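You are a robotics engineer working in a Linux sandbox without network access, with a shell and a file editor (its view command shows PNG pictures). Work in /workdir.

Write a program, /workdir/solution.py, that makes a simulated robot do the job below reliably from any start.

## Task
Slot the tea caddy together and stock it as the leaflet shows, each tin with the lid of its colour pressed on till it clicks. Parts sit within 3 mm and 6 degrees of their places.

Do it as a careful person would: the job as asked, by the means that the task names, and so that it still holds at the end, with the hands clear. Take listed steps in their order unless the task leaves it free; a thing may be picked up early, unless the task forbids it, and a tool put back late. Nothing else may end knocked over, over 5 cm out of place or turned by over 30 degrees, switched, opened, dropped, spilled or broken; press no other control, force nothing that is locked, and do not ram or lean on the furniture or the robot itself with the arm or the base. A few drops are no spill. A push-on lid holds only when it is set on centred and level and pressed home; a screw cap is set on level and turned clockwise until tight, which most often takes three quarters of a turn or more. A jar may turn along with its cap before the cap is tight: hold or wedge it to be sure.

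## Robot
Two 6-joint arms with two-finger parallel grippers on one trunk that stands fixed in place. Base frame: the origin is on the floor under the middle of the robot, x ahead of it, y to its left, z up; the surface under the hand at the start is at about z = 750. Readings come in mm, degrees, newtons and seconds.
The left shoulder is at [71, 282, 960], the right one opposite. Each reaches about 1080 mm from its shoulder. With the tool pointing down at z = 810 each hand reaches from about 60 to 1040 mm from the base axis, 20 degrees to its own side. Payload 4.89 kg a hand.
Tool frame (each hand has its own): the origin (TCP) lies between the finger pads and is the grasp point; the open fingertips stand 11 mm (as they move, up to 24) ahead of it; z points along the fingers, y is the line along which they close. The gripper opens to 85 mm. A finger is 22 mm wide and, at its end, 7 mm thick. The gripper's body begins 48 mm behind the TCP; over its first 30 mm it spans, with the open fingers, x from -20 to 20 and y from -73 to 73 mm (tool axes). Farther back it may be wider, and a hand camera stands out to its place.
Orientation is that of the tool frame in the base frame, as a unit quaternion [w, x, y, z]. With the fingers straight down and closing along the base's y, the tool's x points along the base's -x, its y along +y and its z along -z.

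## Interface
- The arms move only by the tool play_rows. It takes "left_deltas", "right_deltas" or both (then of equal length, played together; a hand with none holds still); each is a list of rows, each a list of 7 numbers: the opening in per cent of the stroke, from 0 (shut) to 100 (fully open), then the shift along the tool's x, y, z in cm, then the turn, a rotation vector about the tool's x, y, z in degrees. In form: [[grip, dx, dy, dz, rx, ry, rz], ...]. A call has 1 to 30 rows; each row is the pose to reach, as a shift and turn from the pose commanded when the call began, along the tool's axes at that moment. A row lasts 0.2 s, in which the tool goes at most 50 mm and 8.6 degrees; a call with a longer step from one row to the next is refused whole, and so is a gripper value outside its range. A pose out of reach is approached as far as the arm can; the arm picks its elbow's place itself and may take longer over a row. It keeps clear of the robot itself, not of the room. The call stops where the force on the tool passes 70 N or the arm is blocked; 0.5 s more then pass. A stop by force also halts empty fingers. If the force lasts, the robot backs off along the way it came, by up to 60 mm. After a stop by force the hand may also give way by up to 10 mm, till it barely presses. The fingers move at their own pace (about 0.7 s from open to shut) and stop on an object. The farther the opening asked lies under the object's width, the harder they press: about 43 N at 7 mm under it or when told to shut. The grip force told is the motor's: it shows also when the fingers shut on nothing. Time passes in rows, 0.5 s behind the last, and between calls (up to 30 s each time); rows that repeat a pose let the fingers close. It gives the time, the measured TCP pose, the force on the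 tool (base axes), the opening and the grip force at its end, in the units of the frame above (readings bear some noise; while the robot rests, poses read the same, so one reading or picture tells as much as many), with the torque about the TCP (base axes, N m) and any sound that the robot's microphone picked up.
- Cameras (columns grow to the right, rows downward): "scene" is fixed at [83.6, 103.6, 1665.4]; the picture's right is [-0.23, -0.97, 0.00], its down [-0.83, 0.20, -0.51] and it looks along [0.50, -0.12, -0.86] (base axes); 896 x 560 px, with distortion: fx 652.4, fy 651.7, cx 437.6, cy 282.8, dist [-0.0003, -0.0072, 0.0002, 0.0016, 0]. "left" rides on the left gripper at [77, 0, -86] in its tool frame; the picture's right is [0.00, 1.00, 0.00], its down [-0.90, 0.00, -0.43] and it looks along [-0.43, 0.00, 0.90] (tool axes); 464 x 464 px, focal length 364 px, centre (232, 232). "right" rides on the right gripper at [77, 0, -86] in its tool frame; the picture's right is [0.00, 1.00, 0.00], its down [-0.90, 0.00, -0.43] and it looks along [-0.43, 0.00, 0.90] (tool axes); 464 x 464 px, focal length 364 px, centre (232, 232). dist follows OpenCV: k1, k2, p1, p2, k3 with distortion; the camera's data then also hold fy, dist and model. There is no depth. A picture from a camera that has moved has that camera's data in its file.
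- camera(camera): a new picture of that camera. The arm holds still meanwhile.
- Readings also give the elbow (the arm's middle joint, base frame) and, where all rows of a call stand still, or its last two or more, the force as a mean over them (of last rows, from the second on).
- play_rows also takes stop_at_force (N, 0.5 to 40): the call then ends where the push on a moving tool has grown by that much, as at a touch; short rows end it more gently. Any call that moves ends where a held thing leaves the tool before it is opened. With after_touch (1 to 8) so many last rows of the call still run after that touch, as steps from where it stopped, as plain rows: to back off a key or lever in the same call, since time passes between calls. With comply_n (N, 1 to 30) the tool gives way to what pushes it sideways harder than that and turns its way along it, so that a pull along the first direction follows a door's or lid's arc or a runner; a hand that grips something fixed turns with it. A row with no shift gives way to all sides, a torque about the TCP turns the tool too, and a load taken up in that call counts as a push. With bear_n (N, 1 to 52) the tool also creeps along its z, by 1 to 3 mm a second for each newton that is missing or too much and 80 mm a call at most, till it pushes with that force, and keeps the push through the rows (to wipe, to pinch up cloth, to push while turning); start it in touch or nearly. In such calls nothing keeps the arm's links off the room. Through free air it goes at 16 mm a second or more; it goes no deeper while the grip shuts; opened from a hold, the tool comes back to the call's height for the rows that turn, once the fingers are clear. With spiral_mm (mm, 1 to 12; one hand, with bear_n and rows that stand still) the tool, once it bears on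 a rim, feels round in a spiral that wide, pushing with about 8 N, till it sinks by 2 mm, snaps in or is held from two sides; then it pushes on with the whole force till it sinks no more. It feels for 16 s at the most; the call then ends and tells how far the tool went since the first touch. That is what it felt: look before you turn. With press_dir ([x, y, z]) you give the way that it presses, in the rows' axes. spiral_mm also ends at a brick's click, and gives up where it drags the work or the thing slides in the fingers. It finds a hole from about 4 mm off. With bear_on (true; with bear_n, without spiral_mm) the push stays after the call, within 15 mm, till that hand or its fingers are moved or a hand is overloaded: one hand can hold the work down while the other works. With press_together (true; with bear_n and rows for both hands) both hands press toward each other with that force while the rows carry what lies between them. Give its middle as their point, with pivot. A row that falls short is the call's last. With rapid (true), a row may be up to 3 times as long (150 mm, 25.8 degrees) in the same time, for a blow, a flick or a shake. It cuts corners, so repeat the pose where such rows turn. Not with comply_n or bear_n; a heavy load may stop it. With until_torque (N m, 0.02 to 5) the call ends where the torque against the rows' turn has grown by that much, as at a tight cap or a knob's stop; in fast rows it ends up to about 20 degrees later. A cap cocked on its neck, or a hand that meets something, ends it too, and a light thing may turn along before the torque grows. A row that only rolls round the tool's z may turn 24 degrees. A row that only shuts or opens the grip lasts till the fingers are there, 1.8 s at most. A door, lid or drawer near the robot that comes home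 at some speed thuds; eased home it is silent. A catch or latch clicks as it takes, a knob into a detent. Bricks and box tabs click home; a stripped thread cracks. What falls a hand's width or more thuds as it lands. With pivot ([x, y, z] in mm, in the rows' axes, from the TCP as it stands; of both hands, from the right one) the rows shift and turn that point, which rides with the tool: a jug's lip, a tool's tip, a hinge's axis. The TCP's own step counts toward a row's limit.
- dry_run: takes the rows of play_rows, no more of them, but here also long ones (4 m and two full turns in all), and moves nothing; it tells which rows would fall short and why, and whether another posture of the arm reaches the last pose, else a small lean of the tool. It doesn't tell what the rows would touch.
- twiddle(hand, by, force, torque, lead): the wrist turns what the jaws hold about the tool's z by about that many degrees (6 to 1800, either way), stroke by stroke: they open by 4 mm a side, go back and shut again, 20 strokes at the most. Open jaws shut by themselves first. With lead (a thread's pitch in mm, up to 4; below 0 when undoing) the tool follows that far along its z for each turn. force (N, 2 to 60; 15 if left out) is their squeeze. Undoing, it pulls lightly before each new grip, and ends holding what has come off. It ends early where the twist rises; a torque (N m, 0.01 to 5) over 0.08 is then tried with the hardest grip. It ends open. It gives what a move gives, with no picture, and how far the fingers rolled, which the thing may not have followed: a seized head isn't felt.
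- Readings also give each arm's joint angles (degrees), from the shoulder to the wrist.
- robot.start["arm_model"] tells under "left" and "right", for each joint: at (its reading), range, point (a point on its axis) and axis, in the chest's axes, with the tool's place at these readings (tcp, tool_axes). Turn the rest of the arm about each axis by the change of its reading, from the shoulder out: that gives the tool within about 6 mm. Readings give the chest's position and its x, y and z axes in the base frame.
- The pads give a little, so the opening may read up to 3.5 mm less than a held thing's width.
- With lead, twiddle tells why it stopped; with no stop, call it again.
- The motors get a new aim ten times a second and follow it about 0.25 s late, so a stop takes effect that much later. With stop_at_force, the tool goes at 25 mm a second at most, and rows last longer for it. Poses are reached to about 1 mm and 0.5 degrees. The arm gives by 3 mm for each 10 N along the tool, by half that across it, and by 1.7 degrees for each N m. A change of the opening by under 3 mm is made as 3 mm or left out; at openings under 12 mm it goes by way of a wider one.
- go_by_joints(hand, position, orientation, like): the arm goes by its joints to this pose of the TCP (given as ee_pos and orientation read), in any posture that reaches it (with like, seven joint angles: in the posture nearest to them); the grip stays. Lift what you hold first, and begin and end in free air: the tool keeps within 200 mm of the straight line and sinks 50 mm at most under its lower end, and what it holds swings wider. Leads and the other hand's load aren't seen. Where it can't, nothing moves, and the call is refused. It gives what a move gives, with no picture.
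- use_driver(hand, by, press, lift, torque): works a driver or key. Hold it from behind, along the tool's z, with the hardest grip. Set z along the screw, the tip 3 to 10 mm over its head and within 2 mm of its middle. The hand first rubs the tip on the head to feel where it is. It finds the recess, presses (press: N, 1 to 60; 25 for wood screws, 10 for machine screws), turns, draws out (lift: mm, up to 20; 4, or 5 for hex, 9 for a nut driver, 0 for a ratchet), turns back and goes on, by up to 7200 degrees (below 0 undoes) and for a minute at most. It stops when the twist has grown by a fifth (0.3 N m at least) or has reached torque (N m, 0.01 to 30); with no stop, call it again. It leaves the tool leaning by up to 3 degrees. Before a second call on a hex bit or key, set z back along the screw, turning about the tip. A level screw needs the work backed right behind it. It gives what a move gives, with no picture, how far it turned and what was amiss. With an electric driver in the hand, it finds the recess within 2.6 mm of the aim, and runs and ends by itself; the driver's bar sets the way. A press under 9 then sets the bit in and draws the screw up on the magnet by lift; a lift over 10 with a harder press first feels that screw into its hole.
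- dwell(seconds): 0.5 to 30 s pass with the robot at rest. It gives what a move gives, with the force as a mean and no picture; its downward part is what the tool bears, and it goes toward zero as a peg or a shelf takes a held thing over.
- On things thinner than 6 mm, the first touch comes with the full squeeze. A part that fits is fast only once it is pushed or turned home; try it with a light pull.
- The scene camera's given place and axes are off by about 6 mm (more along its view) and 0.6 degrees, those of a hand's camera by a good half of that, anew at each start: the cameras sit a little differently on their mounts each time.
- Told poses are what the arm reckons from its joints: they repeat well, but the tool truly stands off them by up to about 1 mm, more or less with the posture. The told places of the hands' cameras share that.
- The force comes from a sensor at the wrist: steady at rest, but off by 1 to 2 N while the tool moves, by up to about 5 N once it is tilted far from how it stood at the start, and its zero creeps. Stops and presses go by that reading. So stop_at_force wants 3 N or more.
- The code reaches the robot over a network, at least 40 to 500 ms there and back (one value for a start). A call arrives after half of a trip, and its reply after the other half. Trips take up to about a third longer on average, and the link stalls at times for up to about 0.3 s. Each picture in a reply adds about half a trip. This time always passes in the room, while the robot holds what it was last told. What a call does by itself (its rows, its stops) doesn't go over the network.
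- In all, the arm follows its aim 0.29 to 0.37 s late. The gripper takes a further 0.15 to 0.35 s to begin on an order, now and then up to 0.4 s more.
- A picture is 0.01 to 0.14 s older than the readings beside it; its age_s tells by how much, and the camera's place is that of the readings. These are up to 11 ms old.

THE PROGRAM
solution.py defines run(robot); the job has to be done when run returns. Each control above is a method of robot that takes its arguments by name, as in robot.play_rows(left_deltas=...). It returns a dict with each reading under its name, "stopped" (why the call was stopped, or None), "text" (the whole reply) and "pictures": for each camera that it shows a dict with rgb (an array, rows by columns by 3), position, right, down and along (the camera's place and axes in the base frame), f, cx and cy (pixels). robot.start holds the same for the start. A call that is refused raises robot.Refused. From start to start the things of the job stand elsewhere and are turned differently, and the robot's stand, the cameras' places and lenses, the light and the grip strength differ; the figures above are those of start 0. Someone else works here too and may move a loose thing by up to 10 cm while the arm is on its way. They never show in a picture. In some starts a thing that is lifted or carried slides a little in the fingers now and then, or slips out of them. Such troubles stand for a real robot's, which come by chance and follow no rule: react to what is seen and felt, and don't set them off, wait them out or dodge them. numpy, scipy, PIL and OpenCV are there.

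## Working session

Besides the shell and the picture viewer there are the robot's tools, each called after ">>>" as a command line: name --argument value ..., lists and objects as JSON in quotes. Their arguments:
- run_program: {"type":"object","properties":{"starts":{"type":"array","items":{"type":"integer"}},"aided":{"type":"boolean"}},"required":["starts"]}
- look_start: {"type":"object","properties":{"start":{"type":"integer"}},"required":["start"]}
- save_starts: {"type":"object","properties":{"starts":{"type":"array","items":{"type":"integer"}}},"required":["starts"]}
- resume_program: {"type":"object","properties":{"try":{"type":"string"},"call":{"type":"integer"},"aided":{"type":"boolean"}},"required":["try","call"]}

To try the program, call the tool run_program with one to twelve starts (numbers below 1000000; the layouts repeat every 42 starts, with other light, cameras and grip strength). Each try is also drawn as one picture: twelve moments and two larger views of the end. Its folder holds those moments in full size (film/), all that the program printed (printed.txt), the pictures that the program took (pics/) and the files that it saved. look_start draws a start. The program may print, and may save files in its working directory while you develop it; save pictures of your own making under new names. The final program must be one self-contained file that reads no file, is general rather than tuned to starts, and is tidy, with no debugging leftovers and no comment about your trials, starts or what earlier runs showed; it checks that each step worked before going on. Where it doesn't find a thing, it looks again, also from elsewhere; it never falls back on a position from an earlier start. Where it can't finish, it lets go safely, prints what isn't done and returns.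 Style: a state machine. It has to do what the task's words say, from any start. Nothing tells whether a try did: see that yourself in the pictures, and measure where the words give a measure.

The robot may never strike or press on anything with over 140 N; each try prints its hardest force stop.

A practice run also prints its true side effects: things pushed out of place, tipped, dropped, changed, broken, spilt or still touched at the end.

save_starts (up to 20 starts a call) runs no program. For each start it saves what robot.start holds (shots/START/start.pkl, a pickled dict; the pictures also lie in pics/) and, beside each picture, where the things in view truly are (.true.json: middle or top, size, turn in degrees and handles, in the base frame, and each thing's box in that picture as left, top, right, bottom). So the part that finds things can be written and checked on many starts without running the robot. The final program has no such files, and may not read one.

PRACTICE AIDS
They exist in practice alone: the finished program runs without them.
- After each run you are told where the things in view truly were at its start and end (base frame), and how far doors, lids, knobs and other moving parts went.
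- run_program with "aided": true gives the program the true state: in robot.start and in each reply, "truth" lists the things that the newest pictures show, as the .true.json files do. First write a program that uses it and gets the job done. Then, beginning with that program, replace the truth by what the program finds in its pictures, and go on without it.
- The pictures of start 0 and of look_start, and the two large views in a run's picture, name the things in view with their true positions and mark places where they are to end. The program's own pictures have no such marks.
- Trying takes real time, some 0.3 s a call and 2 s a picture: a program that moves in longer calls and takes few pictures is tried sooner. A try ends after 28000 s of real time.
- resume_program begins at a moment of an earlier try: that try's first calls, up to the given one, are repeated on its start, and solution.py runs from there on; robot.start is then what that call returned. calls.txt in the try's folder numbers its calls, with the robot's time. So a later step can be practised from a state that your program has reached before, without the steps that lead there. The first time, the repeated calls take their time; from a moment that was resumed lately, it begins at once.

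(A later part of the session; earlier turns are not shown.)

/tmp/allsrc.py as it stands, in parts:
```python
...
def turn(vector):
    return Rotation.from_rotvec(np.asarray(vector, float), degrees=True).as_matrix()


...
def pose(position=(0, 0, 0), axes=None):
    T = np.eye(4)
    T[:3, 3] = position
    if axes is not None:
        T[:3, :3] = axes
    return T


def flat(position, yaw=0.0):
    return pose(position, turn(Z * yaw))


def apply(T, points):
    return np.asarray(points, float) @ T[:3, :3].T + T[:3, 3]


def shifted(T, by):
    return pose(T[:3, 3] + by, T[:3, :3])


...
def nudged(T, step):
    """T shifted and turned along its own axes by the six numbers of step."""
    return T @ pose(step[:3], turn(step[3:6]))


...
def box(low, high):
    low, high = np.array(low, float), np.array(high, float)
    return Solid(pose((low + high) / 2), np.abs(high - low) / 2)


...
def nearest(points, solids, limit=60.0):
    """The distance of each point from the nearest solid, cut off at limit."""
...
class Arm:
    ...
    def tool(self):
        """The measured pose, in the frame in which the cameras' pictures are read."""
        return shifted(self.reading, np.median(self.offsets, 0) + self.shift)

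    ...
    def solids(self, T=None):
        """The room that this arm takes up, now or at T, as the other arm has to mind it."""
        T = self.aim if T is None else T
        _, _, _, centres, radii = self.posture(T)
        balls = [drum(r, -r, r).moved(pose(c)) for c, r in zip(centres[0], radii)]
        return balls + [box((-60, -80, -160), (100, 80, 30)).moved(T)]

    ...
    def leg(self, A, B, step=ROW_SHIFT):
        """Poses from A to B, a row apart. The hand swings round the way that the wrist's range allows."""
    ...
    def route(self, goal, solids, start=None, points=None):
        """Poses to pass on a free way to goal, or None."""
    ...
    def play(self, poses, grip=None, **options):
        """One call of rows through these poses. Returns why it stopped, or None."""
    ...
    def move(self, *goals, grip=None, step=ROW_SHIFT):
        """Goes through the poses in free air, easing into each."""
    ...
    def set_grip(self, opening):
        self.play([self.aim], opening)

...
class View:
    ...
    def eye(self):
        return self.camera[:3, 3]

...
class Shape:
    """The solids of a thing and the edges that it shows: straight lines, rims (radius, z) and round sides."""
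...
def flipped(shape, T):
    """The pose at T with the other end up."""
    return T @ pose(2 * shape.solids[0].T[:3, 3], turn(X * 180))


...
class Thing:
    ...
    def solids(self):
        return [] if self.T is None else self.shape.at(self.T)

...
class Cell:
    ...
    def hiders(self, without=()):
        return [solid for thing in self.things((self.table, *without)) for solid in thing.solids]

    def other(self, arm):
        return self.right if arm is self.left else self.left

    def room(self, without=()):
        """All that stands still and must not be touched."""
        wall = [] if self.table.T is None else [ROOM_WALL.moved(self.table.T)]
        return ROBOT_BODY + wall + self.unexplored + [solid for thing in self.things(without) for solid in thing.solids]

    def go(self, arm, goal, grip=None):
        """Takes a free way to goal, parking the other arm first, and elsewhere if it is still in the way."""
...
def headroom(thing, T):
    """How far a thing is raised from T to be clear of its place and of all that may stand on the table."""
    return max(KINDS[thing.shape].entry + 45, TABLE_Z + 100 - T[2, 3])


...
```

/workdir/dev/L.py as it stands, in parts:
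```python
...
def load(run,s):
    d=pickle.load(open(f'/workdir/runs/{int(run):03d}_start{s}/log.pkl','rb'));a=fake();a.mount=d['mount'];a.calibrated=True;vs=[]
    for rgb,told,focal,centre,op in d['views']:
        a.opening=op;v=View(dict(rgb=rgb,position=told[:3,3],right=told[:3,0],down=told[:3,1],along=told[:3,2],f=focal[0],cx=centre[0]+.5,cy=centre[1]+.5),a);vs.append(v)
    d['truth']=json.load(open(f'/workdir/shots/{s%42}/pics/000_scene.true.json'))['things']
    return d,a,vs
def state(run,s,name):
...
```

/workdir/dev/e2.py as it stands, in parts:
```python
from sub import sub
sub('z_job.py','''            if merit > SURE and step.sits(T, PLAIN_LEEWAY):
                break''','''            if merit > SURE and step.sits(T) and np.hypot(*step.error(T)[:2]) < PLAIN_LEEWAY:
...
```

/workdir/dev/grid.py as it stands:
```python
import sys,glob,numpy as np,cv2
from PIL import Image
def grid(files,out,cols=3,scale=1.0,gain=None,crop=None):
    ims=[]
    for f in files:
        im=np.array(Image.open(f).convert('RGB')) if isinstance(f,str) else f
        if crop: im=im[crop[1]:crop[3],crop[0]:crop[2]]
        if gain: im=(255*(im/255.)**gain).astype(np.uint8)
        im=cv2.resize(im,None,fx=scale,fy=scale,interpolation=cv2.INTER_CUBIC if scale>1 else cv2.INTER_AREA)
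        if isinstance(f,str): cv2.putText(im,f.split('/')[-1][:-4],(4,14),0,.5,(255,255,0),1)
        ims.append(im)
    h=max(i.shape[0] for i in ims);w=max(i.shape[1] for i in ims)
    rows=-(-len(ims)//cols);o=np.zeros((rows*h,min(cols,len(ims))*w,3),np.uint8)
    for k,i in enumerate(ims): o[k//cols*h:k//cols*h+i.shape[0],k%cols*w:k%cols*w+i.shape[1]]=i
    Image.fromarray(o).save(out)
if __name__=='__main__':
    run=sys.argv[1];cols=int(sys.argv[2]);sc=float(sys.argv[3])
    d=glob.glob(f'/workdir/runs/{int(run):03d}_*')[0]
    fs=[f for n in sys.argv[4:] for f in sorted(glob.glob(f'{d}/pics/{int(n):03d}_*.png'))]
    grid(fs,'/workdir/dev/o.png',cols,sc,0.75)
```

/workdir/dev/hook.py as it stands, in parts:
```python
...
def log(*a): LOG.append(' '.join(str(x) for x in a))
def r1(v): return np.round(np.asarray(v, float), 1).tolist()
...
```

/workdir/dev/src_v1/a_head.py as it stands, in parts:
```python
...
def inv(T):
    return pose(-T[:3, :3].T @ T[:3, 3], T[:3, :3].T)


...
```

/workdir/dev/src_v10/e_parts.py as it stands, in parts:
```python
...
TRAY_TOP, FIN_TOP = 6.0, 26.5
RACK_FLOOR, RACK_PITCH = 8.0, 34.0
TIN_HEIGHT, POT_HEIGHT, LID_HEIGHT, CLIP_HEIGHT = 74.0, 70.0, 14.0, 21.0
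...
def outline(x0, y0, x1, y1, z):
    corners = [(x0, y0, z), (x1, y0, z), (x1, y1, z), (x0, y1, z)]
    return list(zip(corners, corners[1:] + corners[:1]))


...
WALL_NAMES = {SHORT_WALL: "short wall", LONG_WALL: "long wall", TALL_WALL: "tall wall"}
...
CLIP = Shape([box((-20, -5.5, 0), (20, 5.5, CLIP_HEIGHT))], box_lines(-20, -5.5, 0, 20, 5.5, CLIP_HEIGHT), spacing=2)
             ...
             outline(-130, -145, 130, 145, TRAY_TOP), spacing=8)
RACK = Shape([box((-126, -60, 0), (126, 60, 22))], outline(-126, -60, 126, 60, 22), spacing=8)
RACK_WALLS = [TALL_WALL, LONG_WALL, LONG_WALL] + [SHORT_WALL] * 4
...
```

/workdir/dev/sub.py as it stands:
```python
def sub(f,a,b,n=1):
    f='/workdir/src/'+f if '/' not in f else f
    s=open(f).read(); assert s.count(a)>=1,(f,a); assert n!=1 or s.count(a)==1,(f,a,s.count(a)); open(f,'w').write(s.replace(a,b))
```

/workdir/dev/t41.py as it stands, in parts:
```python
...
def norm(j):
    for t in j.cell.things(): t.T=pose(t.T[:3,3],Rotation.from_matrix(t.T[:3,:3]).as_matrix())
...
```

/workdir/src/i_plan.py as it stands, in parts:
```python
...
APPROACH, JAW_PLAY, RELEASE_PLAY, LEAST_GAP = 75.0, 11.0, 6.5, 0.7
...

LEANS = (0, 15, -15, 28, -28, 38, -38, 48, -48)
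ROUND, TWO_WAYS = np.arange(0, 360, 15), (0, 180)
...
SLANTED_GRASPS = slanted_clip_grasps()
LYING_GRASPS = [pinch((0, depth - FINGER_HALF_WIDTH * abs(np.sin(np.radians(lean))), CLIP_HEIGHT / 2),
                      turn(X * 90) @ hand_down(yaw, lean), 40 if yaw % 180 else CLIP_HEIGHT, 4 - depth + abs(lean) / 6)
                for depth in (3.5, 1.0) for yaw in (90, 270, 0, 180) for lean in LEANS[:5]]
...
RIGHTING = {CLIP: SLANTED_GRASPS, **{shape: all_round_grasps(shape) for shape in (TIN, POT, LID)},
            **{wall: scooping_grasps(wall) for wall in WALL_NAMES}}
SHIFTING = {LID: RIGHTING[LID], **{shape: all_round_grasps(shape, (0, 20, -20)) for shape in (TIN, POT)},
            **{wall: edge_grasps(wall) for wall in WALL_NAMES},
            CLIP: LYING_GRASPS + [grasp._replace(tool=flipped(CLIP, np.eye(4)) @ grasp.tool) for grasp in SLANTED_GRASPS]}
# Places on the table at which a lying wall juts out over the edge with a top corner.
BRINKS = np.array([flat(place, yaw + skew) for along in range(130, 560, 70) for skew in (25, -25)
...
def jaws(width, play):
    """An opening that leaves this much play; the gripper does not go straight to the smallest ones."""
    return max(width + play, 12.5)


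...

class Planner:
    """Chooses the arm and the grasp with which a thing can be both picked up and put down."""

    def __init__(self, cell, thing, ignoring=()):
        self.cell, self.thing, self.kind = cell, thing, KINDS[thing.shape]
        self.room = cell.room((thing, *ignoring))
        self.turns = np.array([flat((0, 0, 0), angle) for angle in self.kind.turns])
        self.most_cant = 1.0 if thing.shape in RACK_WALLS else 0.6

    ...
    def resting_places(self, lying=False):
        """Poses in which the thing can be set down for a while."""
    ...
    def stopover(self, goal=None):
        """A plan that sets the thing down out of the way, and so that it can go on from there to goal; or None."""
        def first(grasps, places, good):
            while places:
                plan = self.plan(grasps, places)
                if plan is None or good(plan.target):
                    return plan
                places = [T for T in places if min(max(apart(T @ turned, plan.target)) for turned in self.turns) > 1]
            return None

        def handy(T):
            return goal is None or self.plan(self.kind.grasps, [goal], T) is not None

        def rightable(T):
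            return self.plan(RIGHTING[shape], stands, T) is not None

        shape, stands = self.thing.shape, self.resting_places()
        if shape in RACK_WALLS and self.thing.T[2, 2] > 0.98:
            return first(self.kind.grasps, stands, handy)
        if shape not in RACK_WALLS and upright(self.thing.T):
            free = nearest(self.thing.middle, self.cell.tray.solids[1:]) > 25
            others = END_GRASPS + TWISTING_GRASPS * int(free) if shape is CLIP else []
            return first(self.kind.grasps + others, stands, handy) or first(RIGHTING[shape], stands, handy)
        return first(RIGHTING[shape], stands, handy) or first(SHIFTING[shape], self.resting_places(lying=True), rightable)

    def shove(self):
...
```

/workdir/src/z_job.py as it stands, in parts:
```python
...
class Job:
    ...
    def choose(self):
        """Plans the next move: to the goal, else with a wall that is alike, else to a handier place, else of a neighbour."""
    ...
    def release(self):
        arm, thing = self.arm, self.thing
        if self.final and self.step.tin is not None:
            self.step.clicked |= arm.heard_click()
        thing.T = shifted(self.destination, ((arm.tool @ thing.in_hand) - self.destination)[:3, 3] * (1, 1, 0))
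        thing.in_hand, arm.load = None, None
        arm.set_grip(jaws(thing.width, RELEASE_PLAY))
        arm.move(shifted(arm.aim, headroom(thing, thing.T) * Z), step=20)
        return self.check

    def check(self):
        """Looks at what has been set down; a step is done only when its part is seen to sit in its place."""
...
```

View /workdir/dev/o.png

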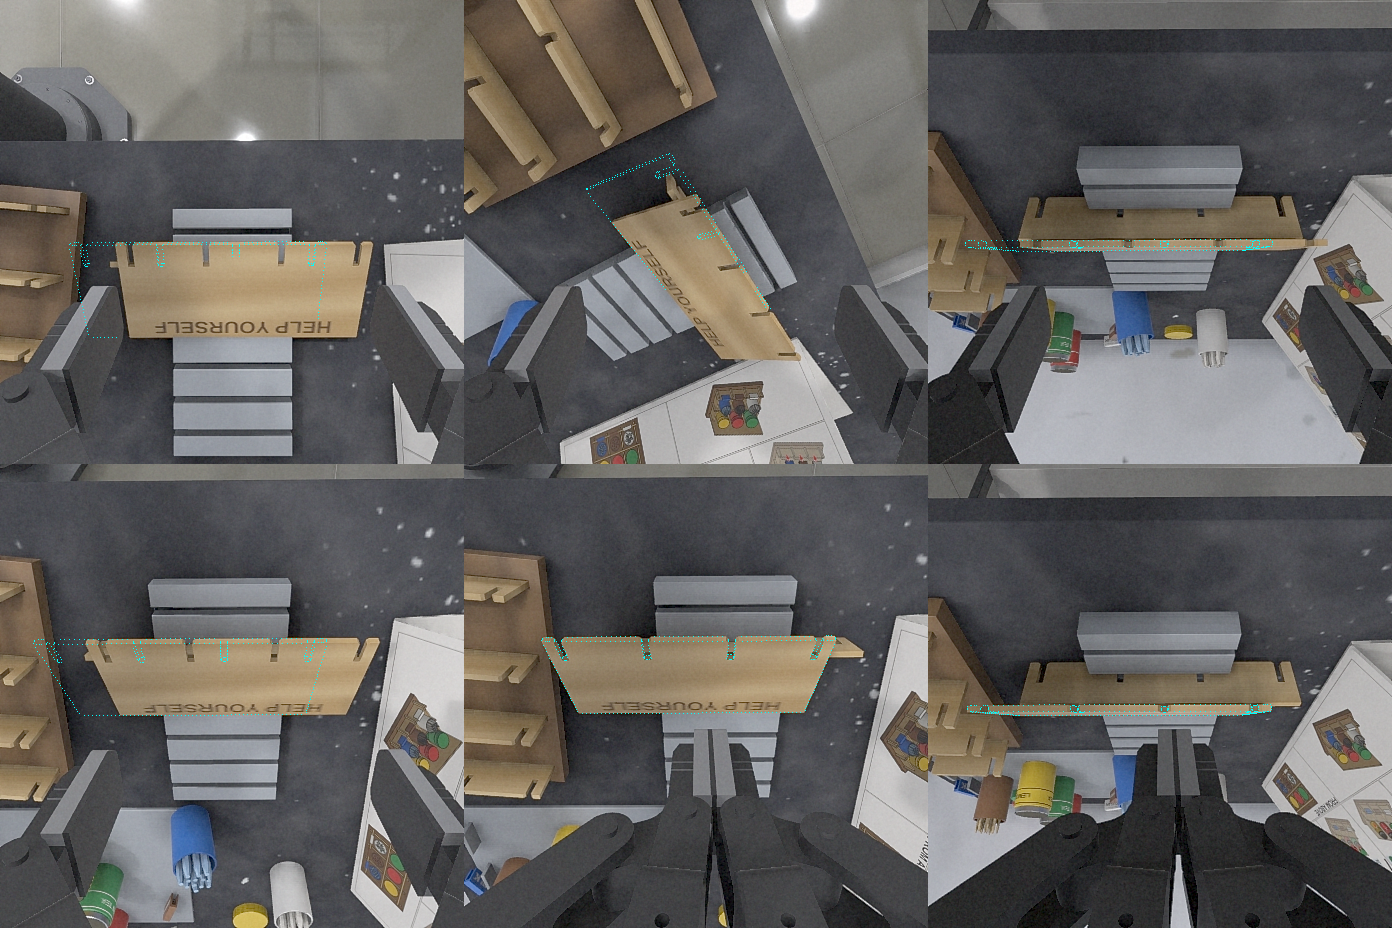

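```bash
cd /workdir/dev && grep -n "def flipped" -A6 ../src/*.py; grep -n "def resting" -A28 ../src/*.py | head -50; cat hook_wall.py hook_lean.py; grep -n "def tumbled" -B1 -A48 ../src/g_stock.py
```

```text
../src/g_stock.py:12:def flipped(shape, T):
../src/g_stock.py-13-    """The pose at T with the other end up."""
../src/g_stock.py-14-    return T @ pose(2 * shape.solids[0].T[:3, 3], turn(X * 180))
../src/g_stock.py-15-
../src/g_stock.py-16-
../src/g_stock.py-17-def resting(shape, poses, platforms):
../src/g_stock.py-18-    """Level poses brought down on the table or the nearest platform, or tipped where they lie across its edge."""
../src/g_stock.py:17:def resting(shape, poses, platforms):
../src/g_stock.py-18-    """Level poses brought down on the table or the nearest platform, or tipped where they lie across its edge."""
../src/g_stock.py-19-    poses = np.array(poses).reshape(-1, 4, 4)
../src/g_stock.py-20-    platform = min(platforms, key=lambda solid: solid.distance(poses[:, :3, 3].mean(0)))
../src/g_stock.py-21-    floor, rise = platform.T[2, 3] - platform.half[2], 2 * platform.half[2]
../src/g_stock.py-22-    corners = shape.solids[0].corners() @ poses[:, :3, :3].transpose(0, 2, 1)
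../src/g_stock.py-23-    poses[:, 2, 3] = floor - corners[..., 2].min(1)
../src/g_stock.py-24-    middle = (poses[:, :3, 3] + corners.mean(1)) * (1, 1, 0) + floor * Z
../src/g_stock.py-25-    local = platform.local(middle)
../src/g_stock.py-26-    beyond = (local - np.clip(local, -platform.half, platform.half)) * (1, 1, 0) @ platform.T[:3, :3].T
../src/g_stock.py-27-    outside, away = np.linalg.norm(beyond, axis=1), unit(beyond)
../src/g_stock.py-28-    extent = ((corners - corners.mean(1, keepdims=True)) * away[:, None]).sum(2).max(1)
../src/g_stock.py-29-    tilt = np.where((outside > 0) & (outside < extent), np.degrees(np.arctan2(rise, outside + extent)), 0)
../src/g_stock.py-30-    tipping, heel = turn(np.cross(Z, away) * tilt[:, None]), middle + away * extent[:, None]
../src/g_stock.py-31-    poses[:, :3, 3] = heel + (tipping @ (poses[:, :3, 3] - heel)[..., None])[..., 0] + rise * (outside == 0)[:, None] * Z
../src/g_stock.py-32-    poses[:, :3, :3] = tipping @ poses[:, :3, :3]
../src/g_stock.py-33-    return poses
../src/g_stock.py-34-
../src/g_stock.py-35-
../src/g_stock.py-36-def colour_share(shape, T, colour, views, hiders=(), expected=False):
../src/g_stock.py-37-    """How much of the thing's visible body shows that colour; where little of it shows, an expected one gets the benefit."""
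../src/g_stock.py-38-    skin, shares = shape.solids[0].skin(min(4.0, shape.solids[0].half.min() / 2)), []
../src/g_stock.py-39-    skin = skin[skin[:, 2] < 62] if shape is TIN else skin
../src/g_stock.py-40-    for view in views:
../src/g_stock.py-41-        eye = apply(inv(T), view.eye)
../src/g_stock.py-42-        seen = ~np.any([solid.hides(eye, skin, -0.3) for solid in shape.solids], 0)
../src/g_stock.py-43-        points = apply(T, skin[seen & (shape.solids[0].distance(skin + unit(eye - skin)) > 0.15)])
../src/g_stock.py-44-        uv = view.project(points[view.sees(points, hiders)])
../src/g_stock.py-45-        shares.extend(lookup(view.likeness(colour), uv))
--
../src/i_plan.py:192:    def resting_places(self, lying=False):
../src/i_plan.py-193-        """Poses in which the thing can be set down for a while."""
../src/i_plan.py-194-        cell, shape = self.cell, self.thing.shape
../src/i_plan.py-195-        stance = pose(axes=turn(X * 90 * lying)) @ pose(-shape.solids[0].T[:3, 3])
../src/i_plan.py-196-        if shape in RACK_WALLS:
../src/i_plan.py-197-            places = ([resting(shape, T @ stance, cell.platforms())[0] for T in cell.table.T @ BRINKS] if lying else
../src/i_plan.py-198-                      [cell.rack.T @ rack_slot(i) for i in range(len(RACK_WALLS))])
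../src/i_plan.py-199-            others = [solid for other in (cell.things([cell.table]) if lying else cell.riders(cell.rack))
../src/i_plan.py-200-                      if other is not self.thing for solid in other.solids]
../src/i_plan.py-201-            gaps = [nearest(apply(T, shape.skin), others, 20.0 if lying else 85.0).min() for T in places]
../src/i_plan.py-202-            return [T for T, gap in zip(places, gaps) if gap > max(max(gaps) - 5, 8)]
../src/i_plan.py-203-        yaws = range(0, 360, 30) if lying else range(0, 180, 30) if shape is CLIP else (0,)
../src/i_plan.py-204-        spots = self.free_spots(60 if lying and shape in (TIN, POT) else 42)
../src/i_plan.py-205-        return [resting(shape, flat(spot, yaw) @ stance, cell.platforms()[:1])[0] for spot in spots for yaw in yaws]
../src/i_plan.py-206-
../src/i_plan.py-207-    def stopover(self, goal=None):
../src/i_plan.py-208-        """A plan that sets the thing down out of the way, and so that it can go on from there to goal; or None."""
../src/i_plan.py-209-        def first(grasps, places, good):
../src/i_plan.py-210-            while places:
../src/i_plan.py-211-                plan = self.plan(grasps, places)

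FELL = {}
def BEFORE(job, name):
    if name == 'sight' and job.thing.shape is CLIP: return job.finish
    if name == 'carry' and job.thing.shape in RACK_WALLS and job.origin[2, 2] > .99 and job.thing not in FELL:
        rng = np.random.default_rng(int(job.cell.base.T[0, 3]) * 10 + len(FELL)); FELL[job.thing] = 1
        if rng.random() < CHANCE and sum(FELL.values()) - len(FELL) < 1:
            FELL[job.thing] = 2
            arm = job.arm; off = (rng.uniform(-6, 6), rng.choice([-1, 1]) * rng.uniform(3, 9), 14 + rng.uniform(8, 35), rng.uniform(-3, 3), rng.uniform(-3, 3), rng.uniform(-3, 3))
            log('drop', job.thing.name, r1(off))
            try:
                arm.move(nudged(job.origin, off) @ inv(job.thing.in_hand), step=20)
            except Trouble: return
            arm.set_grip(14); arm.play([shifted(arm.aim, 35 * Z), shifted(arm.aim, 70 * Z)]); arm.set_grip(0)
            job.trouble = 'dropped'
            return job.recover

FELL = {}
def BEFORE(job, name):
    if name == 'sight' and job.thing.shape is LONG_WALL: return job.finish
    if name == 'carry' and not FELL:
        FELL[1] = 1; arm = job.arm; R = job.cell.rack.T; k = int(job.cell.base.T[0, 3]) % 3
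        T = shifted(job.origin, R[:3, :3] @ (5 + k, 0, 15.5))
        arm.move(T @ inv(job.thing.in_hand), step=20)
        arm.set_grip(14); A = shifted(arm.aim, 17 * Z); B = shifted(A, -22 * R[:3, 0])
        arm.play([A, A, between(A, B, .5), B, B, shifted(B, 35 * Z), shifted(B, 70 * Z)]); arm.set_grip(0)
        job.trouble = 'dropped'; log('drop', k)
        return job.recover
165-
166:def tumbled(shape, colour, place, views, platforms, known, alike):
167-    """The likeliest few poses of a thing that may lie or lean any way near this place, also on other things."""
168-    body, found = shape.solids[0], []
169-    spacing, steps, grid = ((16, (360, 30, 15, 15, 15), pose_grid(np.eye(4), x=(32, 4), y=(32, 4))) if body.cylinder else
170-                            (45, (10,) * 5, pose_grid(np.eye(4), x=(56, 8), y=(64, 4))))
171-    inside = Solid(body.T, 0.85 * body.half, body.cylinder).skin(spacing)
172-    colours = [np.dstack([view.likeness(colour), 1 + 0 * view.clear]) * (view.clear * ~view.cover(alike, 2))[..., None]
173-               for view in views]
174-    lifts = (0, 22, 44, 66) if nearest(place + 30 * Z, known) < 40 else (0,)
175-    for tilt, step in zip((0, 25, 47, 69, 90), steps):
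176-        for yaw in range(0, 360, step):
177-            low = resting(shape, flat(place, yaw) @ grid @ pose(axes=turn(X * tilt)) @ inv(body.T), platforms)
178-            for lift in lifts:
179-                poses = pose(lift * Z) @ low
180-                points = inside @ poses[:, :3, :3].transpose(0, 2, 1) + poses[:, None, :3, 3]
181-                votes, counts = sum(lookup(image, view.project(points)).sum(1) for image, view in zip(colours, views)).T
182-                shares = votes / (counts + len(inside) / 2)
183-                likely = np.argsort(-shares)[:40]
184-                if shares.max() > 0.2:
185-                    scores = edge_scores(shape, poses[likely], views, known, 4.0, 60) * shares[likely]
186-                    found.append((poses[likely[scores.argmax()]], scores.max()))
187-    return [T for T, _ in sorted(found, key=merit_of)[-10:]]
188-
189-
190-def find_fallen(shape, colour, last_seen, views, table, platforms, known, alike):
191-    """The likeliest pose of a round thing or a wall that may have fallen over, and its merit.
192-
193-    Those of the known solids that are alike in colour are left out of the pictures."""
194-    body = shape.solids[0]
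195-
196-    def fitted(T):
197-        if not body.cylinder:
198-            T = sweep(shape, T, near, known, T @ body.T, y=(12, 3), z=(8, 4), ry=(6, 2), rz=(15, 3))
199-            T = sweep(shape, T, near, known, T @ body.T, x=(16, 2), y=(4, 2), z=(4, 2), rx=(12, 4))
200-        T, _ = refine(shape, T, near, (6, 6, 6, 10, 10, 0 if body.cylinder else 5), known, (7, 5, 4), about=T @ body.T)
201-        return fit_apart(shape, colour, T, near, known, alike)
202-
203-    best = None, 0.0
204-    peaks = colour_peaks(colour, 50, 30, views, table, known if body.cylinder else alike, 3)
205-    for place in peaks + [lifted(pose(last_seen), table[2, 3])[:3, 3]]:
206-        near = nearest_views(views, place + 60 * Z, 5, known)
207-        starts = tumbled(shape, colour, place, near, platforms, known, alike) if near and best[1] < SURE else []
208-        if starts:
209-            found = max(map(fitted, starts), key=merit_of)
210-            best = max(best, found, fitted(flipped(shape, found[0])), key=merit_of)
211-    return best
```

```bash
cd /workdir/dev && cat > e.py <<'E'
from sub import sub
sub('e_parts.py','RACK_FLOOR, RACK_PITCH = 8.0, 34.0','RACK_FLOOR, RACK_TOP, RACK_PITCH = 8.0, 22.0, 34.0')
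sub('e_parts.py','RACK = Shape([box((-126, -60, 0), (126, 60, 22))], outline(-126, -60, 126, 60, 22), spacing=8)','RACK = Shape([box((-126, -60, 0), (126, 60, RACK_TOP))], outline(-126, -60, 126, 60, RACK_TOP), spacing=8)')
sub('i_plan.py','''            CLIP: LYING_GRASPS + [grasp._replace(tool=flipped(CLIP, np.eye(4)) @ grasp.tool) for grasp in SLANTED_GRASPS]}
''','''            CLIP: LYING_GRASPS + upended(CLIP, SLANTED_GRASPS)}
# The grasps for a wall that has its bottom edge in the air.
OVERTURNED = {wall: upended(wall, RIGHTING[wall]) for wall in WALL_NAMES}
''')
sub('i_plan.py','''LEANS = (0, 15,''','''def upended(shape, grasps):
    """The same grasps from the thing's other end."""
    over = flipped(shape, np.eye(4))
    return [grasp._replace(tool=over @ grasp.tool, twist=over @ grasp.twist @ over) for grasp in grasps]


LEANS = (0, 15,''')
sub('i_plan.py','''    def stopover(self, goal=None):''','''    def propped_places(self):
        """Poses in which a wall touches the rack with its top edge, so that it lies down across the rack when it is let go."""
        cell, shape = self.cell, self.thing.shape
        height = 2 * shape.solids[0].half[2]
        places = [cell.rack.T @ flat((x, 0, RACK_TOP + 2.5), yaw) @ pose(-height / 2 * Y, turn(X * (90 + tilt))) @ pose(-height * Z)
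                  for x, yaw, tilt in itertools.product(range(-60, 61, 30), (90, -90), (25, 40))]
        others = cell.hiders([cell.rack, self.thing])
        return [T for T in places if nearest(apply(lain(shape, T), shape.skin), others).min() > 8]

    def stopover(self, goal=None):''')
sub('i_plan.py','''        return first(RIGHTING[shape], stands, handy) or first(SHIFTING[shape], self.resting_places(lying=True), rightable)
''','''        plan = first(RIGHTING[shape], stands, handy) or first(SHIFTING[shape], self.resting_places(lying=True), rightable)
        if plan is None and shape in RACK_WALLS:
            return first(OVERTURNED[shape], self.propped_places(), lambda T: rightable(lain(shape, T)))
        return plan
''')
sub('i_plan.py','''class Planner:''','''def lain(wall, T):
    """The pose in which a wall that is propped on its top edge comes to lie."""
    edge = pose(2 * wall.solids[0].T[:3, 3])
    return T @ edge @ pose(axes=turn(X * np.degrees(np.arctan(T[2, 2] / T[2, 1])))) @ inv(edge)


class Planner:''')
sub('z_job.py','''        arm.set_grip(jaws(thing.width, RELEASE_PLAY))
        arm.move(shifted(arm.aim, headroom''','''        arm.set_grip(jaws(thing.width, RELEASE_PLAY))
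        if thing.shape in RACK_WALLS and thing.T[2, 2] < -0.3:
            arm.move(arm.aim @ pose(-30 * Z), step=5)
            thing.T = lain(thing.shape, thing.T)
        arm.move(shifted(arm.aim, headroom''')
E
python e.py; cat > t1.py <<'E'
from L import *
for name in ('170_choose','175_choose'):
    j=state(39,183,name);c=j.cell
    print(j.thing.name,len(Planner(c,j.thing).propped_places()))
    t=time.time();s=j.choose();print(s.__name__,time.time()-t)
    if j.plan:
        p=j.plan;print(p.arm.hand,p.cost,p.grasp.tool[:3,3],p.grasp.tool[:3,2],p.grasp.slack,(inv(c.rack.T)@p.target)[:3].T.ravel())
E
python t1.py
```

```text
tall wall 12
pick 10.573771476745605
left 40.15668198687075 [-0.  -0.  -9.6] [0. 0. 1.] 0.0 [  0.     1.     0.     0.64  -0.     0.77   0.77  -0.    -0.64 -27.93   0.    91.99]
tall wall 12
pick 10.680505514144897
left 40.15141992622302 [-0.  -0.  -9.6] [0. 0. 1.] 0.0 [  0.     1.     0.     0.64  -0.     0.77   0.77  -0.    -0.64 -27.93   0.    91.99]
```

```bash
cd /workdir && cat build.sh; sed -n '205,222p' runs/039_start183/calls.txt | cut -c1-140; ls runs/039_start183/pics | grep png | tr '\n' ' ' | cut -c1-900
```

```text
#!/bin/sh
# usage: build.sh [hookfile]
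cd /workdir; cat src/[a-z]_*.py $1 > solution.py; python -m py_compile solution.py && rm -rf __pycache__
000_left.png 000_right.png 000_scene.png 001_scene.png 003_left.png 006_left.png 010_left.png 012_left.png 015_left.png 017_left.png 020_left.png 022_left.png 025_left.png 027_left.png 030_left.png 032_left.png 036_left.png 039_left.png 041_left.png 044_left.png 051_right.png 053_right.png 056_right.png 058_right.png 061_right.png 063_right.png 066_right.png 071_left.png 074_left.png 080_left.png 092_left.png 095_left.png 097_left.png 103_left.png 115_left.png 117_left.png 120_left.png 126_left.png 137_left.png 139_left.png 142_left.png 147_left.png 159_left.png 161_left.png 163_left.png 169_left.png 178_left.png 180_left.png 182_left.png 185_left.png 191_left.png 195_left.png 197_left.png 199_left.png 202_left.png 204_left.png 210_left.png 214_left.png 216_left.png 220_left.png 222_left.png 226_left.png 228_left.png 232_left.png 234_left.png 
```

```bash
cd /workdir && wc -l runs/039_start183/calls.txt; grep -n "" runs/039_start183/calls.txt | sed -n '150,175p' | cut -c1-140
```

```text
196 runs/039_start183/calls.txt
150:150 335.9 s play_rows
151:151 336.1 s camera
152:152 340.2 s play_rows
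153:153 340.5 s camera
154:154 345.4 s play_rows
155:155 347.1 s play_rows
156:156 349.1 s play_rows
157:157 350.6 s play_rows
158:158 355.0 s play_rows
159:159 355.3 s camera
160:160 358.5 s play_rows
161:161 360.6 s play_rows
162:162 360.9 s camera
163:163 364.1 s play_rows
164:164 364.4 s camera
165:165 369.0 s play_rows
166:166 369.3 s camera
167:167 395.0 s play_rows
168:168 395.3 s camera
169:169 400.7 s play_rows
170:170 401.0 s camera
171:171 407.0 s play_rows
172:172 413.9 s play_rows
173:173 415.8 s play_rows
174:174 418.9 s play_rows
175:175 419.1 s camera
```

```bash
cd /workdir && echo "RESUME='/workdir/runs/039_start183/state_168_choose.pkl'" > /tmp/h.py; cat >> /tmp/h.py <<'E'
def BEFORE(job, name):
    if name == 'sight' and job.thing.shape is CLIP: return job.finish
E
./build.sh "dev/hook.py /tmp/h.py"
```

```text
(no output)
```

>>> resume_program --try "039_start183" --call 168

```text
start 183: the program ran to its end; ended at 631 s after 88 calls; force stops 0; side effects: none; picture: runs/040_start183/film.png
truly, at the start (base frame, mm): caddy base middle [442.0, -40.0, 760.0], turned -51.0 degrees; short wall middle [643.0, 120.0, 785.0], turned 45.0 degrees; short wall middle [668.0, 96.0, 785.0], turned 45.0 degrees; short wall middle [692.0, 72.0, 785.0], turned 45.0 degrees; short wall middle [716.0, 48.0, 785.0], turned 45.0 degrees; long wall middle [619.0, 144.0, 780.0], turned 45.0 degrees; long wall middle [595.0, 168.0, 780.0], turned 45.0 degrees; tall wall middle [571.0, 192.0, 810.0], turned 45.0 degrees; green tea tin middle [725.0, -209.0, 793.0], turned -45.0 degrees; red tea tin middle [796.0, -293.0, 793.0], turned 73.0 degrees; yellow tea tin middle [663.0, -166.0, 793.0], turned -78.0 degrees; white pot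 middle [914.0, -26.0, 794.0], turned 45.0 degrees; white name clip middle [895.0, -274.0, 760.0], turned -103.0 degrees; brown pot middle [646.0, -276.0, 800.0], turned 9.0 degrees; brown name clip middle [835.0, -193.0, 766.0], turned -66.0 degrees; blue pot middle [742.0, -32.0, 798.0], turned 152.0 degrees
truly, at the end (base frame, mm): caddy base middle [442.0, -40.0, 760.0], turned -51.0 degrees; short wall middle [507.0, -119.0, 787.0], turned 39.0 degrees; short wall middle [464.0, -66.0, 787.0], turned 39.0 degrees; short wall middle [421.0, -14.0, 787.0], turned 39.0 degrees; short wall middle [377.0, 39.0, 787.0], turned 39.0 degrees; long wall middle [389.0, -83.0, 792.0], turned -50.0 degrees; long wall middle [442.0, -40.0, 792.0], turned 129.0 degrees; tall wall middle [495.0, 3.0, 822.0], turned 130.0 degrees; green tea tin middle [725.0, -209.0, 793.0], turned -45.0 degrees; red tea tin middle [796.0, -293.0, 793.0], turned 73.0 degrees; yellow tea tin middle [663.0, -166.0, 793.0], turned -78.0 degrees; white pot middle [914.0, -26.0, 794.0], turned 45.0 degrees; white name clip middle [895.0, -274.0, 760.0], turned -103.0 degrees; brown pot middle [646.0, -276.0, 800.0], turned 9.0 degrees; brown name clip middle [835.0, -193.0, 766.0], turned -66.0 degrees; blue pot middle [742.0, -32.0, 798.0], turned 152.0 degrees
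Not done: white name clip, brown name clip, blue name clip, green tin, red tin, yellow tin, green lid, red lid, yellow lid, white pot, brown pot, blue pot (the tall wall is not to be found).
256 calls survey@190
```

```bash
cd /workdir && cat runs/040_start183/log.txt | cut -c1-150
```

```text
sight tall wall call 168 pic 0 t 395 
   fit tall wall 1 0.92 [0.1, 0.1]
   plan left STOPOVER 40.1 lean 65 open 16.0
   fit_level 1 0.85 [0.5, 0.1]
   fit tall wall 2 0.88 [0.1, 0.1]
   fit_held [1.2, -0.8, 0.8]
   feel 6 True -2.2 [0.2, 0.8, 3.6]
   follow rack True [1.9, 0.0]
   fit tall wall 1 0.41 [1.5, 0.1]
   fit tall wall 2 0.33 [1.8, 0.0]
survey tall wall call 190 pic 5 t 460 the tall wall is not to be found
   find tall wall 3 0.83 ([164.9, 391.0, 24.5], 90)
sight long wall call 197 pic 8 t 474 
   fit long wall 1 0.97 [2.7, 3.3]
   plan left final 5.8 lean 6 open 16.0
   fit_level 1 0.94 [1.0, 0.1]
   fit long wall 2 0.97 [0.1, 0.2]
   fit_held [-0.0, -1.1, 1.1]
   feel 6 True 8.2 [0.1, 0.0, 1.7]
   feel 22 True 7.9 [-0.2, 0.3, 1.2]
   fit_level 1 0.92 [0.1, 0.0]
   fit long wall 1 0.92 [0.6, 0.4]
   error [0.0, 0.0, 0.0] True
sight tall wall call 216 pic 12 t 531 
   follow rack True [1.9, 0.0]
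   fit tall wall 1 0.89 [1.9, 0.1]
   plan right STOPOVER 53.4 lean 90 open 25.74111389796266
   fit_level 1 0.87 [0.2, 0.3]
   fit tall wall 2 0.88 [0.1, 0.1]
   fit_level 1 0.88 [0.2, 0.2]
   fit_held NONE
   feel 6 True 2.8 [-0.4, 0.8, 0.1]
sight tall wall call 235 pic 15 t 578 
   fit tall wall 1 0.97 [4.2, 0.4]
   plan left final 5.2 lean 0 open 16.0
   fit_level 1 0.94 [0.7, 0.1]
   fit tall wall 2 0.97 [0.4, 0.3]
   fit_held [-0.0, 0.4, -0.3]
   feel 6 True 0.2 [-0.5, 0.6, 2.8]
   feel 22 True -0.0 [0.0, 0.9, 1.7]
   fit_level 1 0.92 [0.1, 0.1]
   fit tall wall 1 0.92 [0.5, 0.2]
   error [0.0, 0.0, 0.0] True
sight white name clip call 255 pic 19 t 626 
```

```bash
cd /workdir/dev; cat hook_drop.py; cat > t1.py <<'E'
from L import *
for f in sorted(glob.glob('/workdir/runs/03[3-9]_start*/state_*_recover.pkl')):
    try: j=state(0,0,f)
    except Exception as e: print('x',f[-40:]);continue
    a=j.arm
    if a.load is None or 'slipped' not in str(j.trouble): continue
    T=a.tool@a.load.in_hand
    n=f.split('_')[-2];L=open(f.rsplit('/',1)[0]+'/log.txt').read().split('\n')
    i=next(k for k,l in enumerate(L) if l.startswith('recover') and f'call {int(n)} ' in l)
    nxt=[l for l in L[i+1:i+12] if l.strip().startswith('find '+a.load.name)]
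    print(f.split('/')[3],a.load.name,'from origin',np.round(np.linalg.norm((T-j.origin)[:2,3])),'up',np.round((T-j.origin)[2,3]),'to dest',np.round(np.linalg.norm((T-j.destination)[:2,3])),'|',nxt[0].split(a.load.name)[1] if nxt else '', apply(inv(j.cell.table.T),T[:3,3])[:2].round())
E
python t1.py
```

```text
def lay(job, thing, places, grasps):
    cell = job.cell
    job.thing = thing; job.step = next(s for s in job.steps if s.thing is thing)
    log('lay', thing.name, job.bear_out(thing), ROBOT.n)
    pl = Planner(cell, thing); t = time.time()
    job.plan = pl.plan(grasps, places(pl)); job.final = False
    if job.plan is None: log('  no plan'); return
    log('  plan', job.plan.arm.hand, round(job.plan.cost, 1), round(angle_between(job.plan.grasp.tool[:3, 2], -Z)), round(time.time() - t, 1))
    job.arm, thing.T = job.plan.arm, thing.T @ job.plan.turn; job.head_for(job.plan.target)
    state = job.pick
    while state.__name__ not in ('check', 'next_step', 'sight', 'finish', 'survey'):
        state = job.advance(state)
    log('  end', state.__name__, job.trouble, job.bear_out(thing), r1(thing.middle), round(angle_between(thing.T[:3, 2], Z)), 'pic', ROBOT.pics)
LAID = {}
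def BEFORE(job, name):
    by = {p.name: p for p in job.cell.parts}
    if name == 'sight' and job.thing.shape is CLIP and not LAID:
        LAID[None] = 1
        for n, how in DROPS:
            t = by[n]; LAID[t] = 1
            lay(job, t, lambda pl: pl.resting_places(lying=True), SHIFTING[t.shape])
            if how == 'flip': lay(job, t, lambda pl: [flipped(t.shape, T) for T in pl.resting_places()], SHIFTING[t.shape] + RIGHTING[t.shape])
        return job.next_step
    if name == 'sight' and LAID.pop(job.thing, 0):
        job.thing.T = flat((*job.thing.middle[:2] + (20, -15), 752)); job.thing.seen = False
033_start103 green tin from origin 0.0 up 91.0 to dest 373.0 |  [490. 214.]
033_start104 brown pot from origin 274.0 up 112.0 to dest 225.0 |  3 0.73 ([444.0, 128.1, 29.5], 83) [396.  94.]
033_start99 long wall from origin 0.0 up 92.0 to dest 259.0 |  3 0.88 ([144.8, 381.6, 24.5], 90) [131. 390.]
034_start110 green tin from origin 0.0 up 92.0 to dest 383.0 |  [489. 215.]
034_start110 yellow tin from origin 1.0 up 76.0 to dest 390.0 |  [635. 155.]
034_start112 short wall from origin 0.0 up 93.0 to dest 316.0 |  [302. 390.]
034_start113 tall wall from origin 1.0 up 78.0 to dest 180.0 |  [231. 398.]
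034_start113 green lid from origin 1.0 up 41.0 to dest 543.0 |  [655. 301.]
034_start114 short wall from origin 0.0 up 86.0 to dest 253.0 |  [231. 380.]
034_start114 red tin from origin 1.0 up 98.0 to dest 461.0 |  3 0.92 ([603.9, 474.6, 26.0], 90) [541. 454.]
034_start128 short wall from origin 243.0 up 37.0 to dest 2.0 |  [159. 172.]
034_start129 tall wall from origin 0.0 up 78.0 to dest 136.0 |  [ 97. 389.]
035_start126 blue pot from origin 1.0 up 96.0 to dest 252.0 |  3 0.87 ([319.9, 89.4, 23.9], 90) [489. 110.]
035_start126 blue pot from origin 162.0 up 103.0 to dest 89.0 |  3 0.87 ([319.9, 89.4, 23.9], 90) [326. 103.]
035_start135 short wall from origin 0.0 up 85.0 to dest 261.0 |  [200. 389.]
035_start137 green tin from origin 1.0 up 92.0 to dest 387.0 |  [489. 213.]
036_start140 yellow tin from origin 97.0 up 125.0 to dest 206.0 |  3 0.82 ([345.7, 348.3, 26.7], 91) [376. 316.]
036_start140 blue pot from origin 1.0 up 91.0 to dest 459.0 |  3 0.89 ([616.1, 437.7, 25.0], 90) [529. 448.]
036_start141 short wall from origin 0.0 up 82.0 to dest 262.0 |  [232. 390.]
036_start144 blue pot from origin 1.0 up 91.0 to dest 259.0 |  3 0.78 ([504.3, 148.1, 31.0], 90) [525. 139.]
036_start144 blue pot from origin 0.0 up 92.0 to dest 240.0 |  3 0.82 ([473.0, 156.9, 31.0], 90) [505. 148.]
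036_start147 short wall from origin 0.0 up 84.0 to dest 333.0 |  [298. 382.]
036_start147 green lid from origin 0.0 up 97.0 to dest 537.0 |  [637.  63.]
036_start149 short wall from origin 1.0 up 79.0 to dest 269.0 |  [268. 389.]
036_start151 green tin from origin 0.0 up 94.0 to dest 325.0 |  [ 60. 511.]
037_start151 tall wall from origin 0.0 up 81.0 to dest 5.0 |  [205. 233.]
037_start171 short wall from origin 1.0 up 89.0 to dest 248.0 |  3 0.87 ([230.5, 389.4, 24.5], 90) [233. 388.]
038_start151 blue pot from origin 1.0 up 84.0 to dest 131.0 |  3 0.86 ([580.8, 334.9, 25.0], 90) [564. 307.]
038_start172 short wall from origin 1.0 up 84.0 to dest 316.0 |  [302. 389.]
038_start172 tall wall from origin 2.0 up 83.0 to dest 135.0 |  [ 99. 389.]
038_start173 tall wall from origin 1.0 up 83.0 to dest 181.0 |  3 0.91 ([235.0, 400.5, 6.4], 4) [234. 399.]
038_start175 yellow tin from origin 0.0 up 90.0 to dest 152.0 |  3 0.89 ([307.5, 287.1, 26.0], 90) [361. 284.]
038_start178 red tin from origin 1.0 up 94.0 to dest 344.0 |  3 0.0 False [ 61. 510.]
038_start179 long wall from origin 0.0 up 87.0 to dest 252.0 |  [131. 390.]
038_start179 yellow lid from origin 0.0 up 101.0 to dest 345.0 |  3 0.98 ([434.5, 438.2, 0.0], 0) [435. 469.]
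039_start178 short wall from origin 0.0 up 93.0 to dest 228.0 |  3 0.92 ([244.5, 379.5, 24.5], 90) [232. 380.]
039_start178 red tin from origin 1.0 up 77.0 to dest 338.0 |  3 0.81 ([348.1, 498.9, 26.0], 90) [376. 465.]
039_start178 white pot from origin 189.0 up 102.0 to dest 297.0 |  3 0.91 ([481.2, 193.8, 6.0], 0) [411. 146.]
039_start179 green tin from origin 1.0 up 82.0 to dest 387.0 |  [490. 216.]
039_start183 tall wall from origin 1.0 up 92.0 to dest 138.0 |  3 0.88 ([107.6, 399.3, 65.6], 115) [ 96. 389.]
```

```bash
cd /workdir && cat > dev/hook_slip.py <<'E'

FELL = []
RNG = []
def BEFORE(job, name):
    if name != 'carry' or not job.arm.load: return
    arm, thing = job.arm, job.thing
    if not RNG: RNG.append(np.random.default_rng(int(abs(job.cell.base.T[:2, 3].sum()) * 1000) % 100000))
    rng = RNG[0]
    fresh = np.linalg.norm((arm.aim @ thing.in_hand - job.origin)[:2, 3]) < 3
    if not fresh or len(FELL) >= 4 or FELL.count(thing) > 0 or rng.random() > (0.05 if thing.shape is CLIP else 0.17): return
    FELL.append(thing)
    try:
        if rng.random() < 0.25:
            goal = shifted(job.destination, headroom(thing, job.destination) * Z) @ inv(thing.in_hand)
            way = arm.route(goal, job.cell.room() + job.cell.other(arm).solids())
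            if not way or not job.cell.other(arm).parked: return
            path = [T for A, B in zip([arm.aim] + way, way) for T in arm.leg(A, B)]
            k = int(rng.integers(1, len(path) + 1)); log('DROP in carry', thing.name, k, len(path))
            arm.parked = False; arm.move(*path[:k])
        else:
            off = (rng.uniform(-3, 3), rng.uniform(-3, 3), -rng.uniform(0, 25), rng.uniform(-6, 6), rng.uniform(-6, 6), 0)
            log('DROP in lift', thing.name, r1(off))
            arm.move(nudged(arm.aim @ thing.in_hand, off) @ inv(thing.in_hand))
    except Trouble: return
    arm.set_grip(thing.width + 8); arm.play([arm.aim] * 2); arm.set_grip(0)
    job.trouble = 'dropped'
    return job.recover
E
./build.sh "dev/hook.py dev/hook_slip.py"
```

```text
(no output)
```

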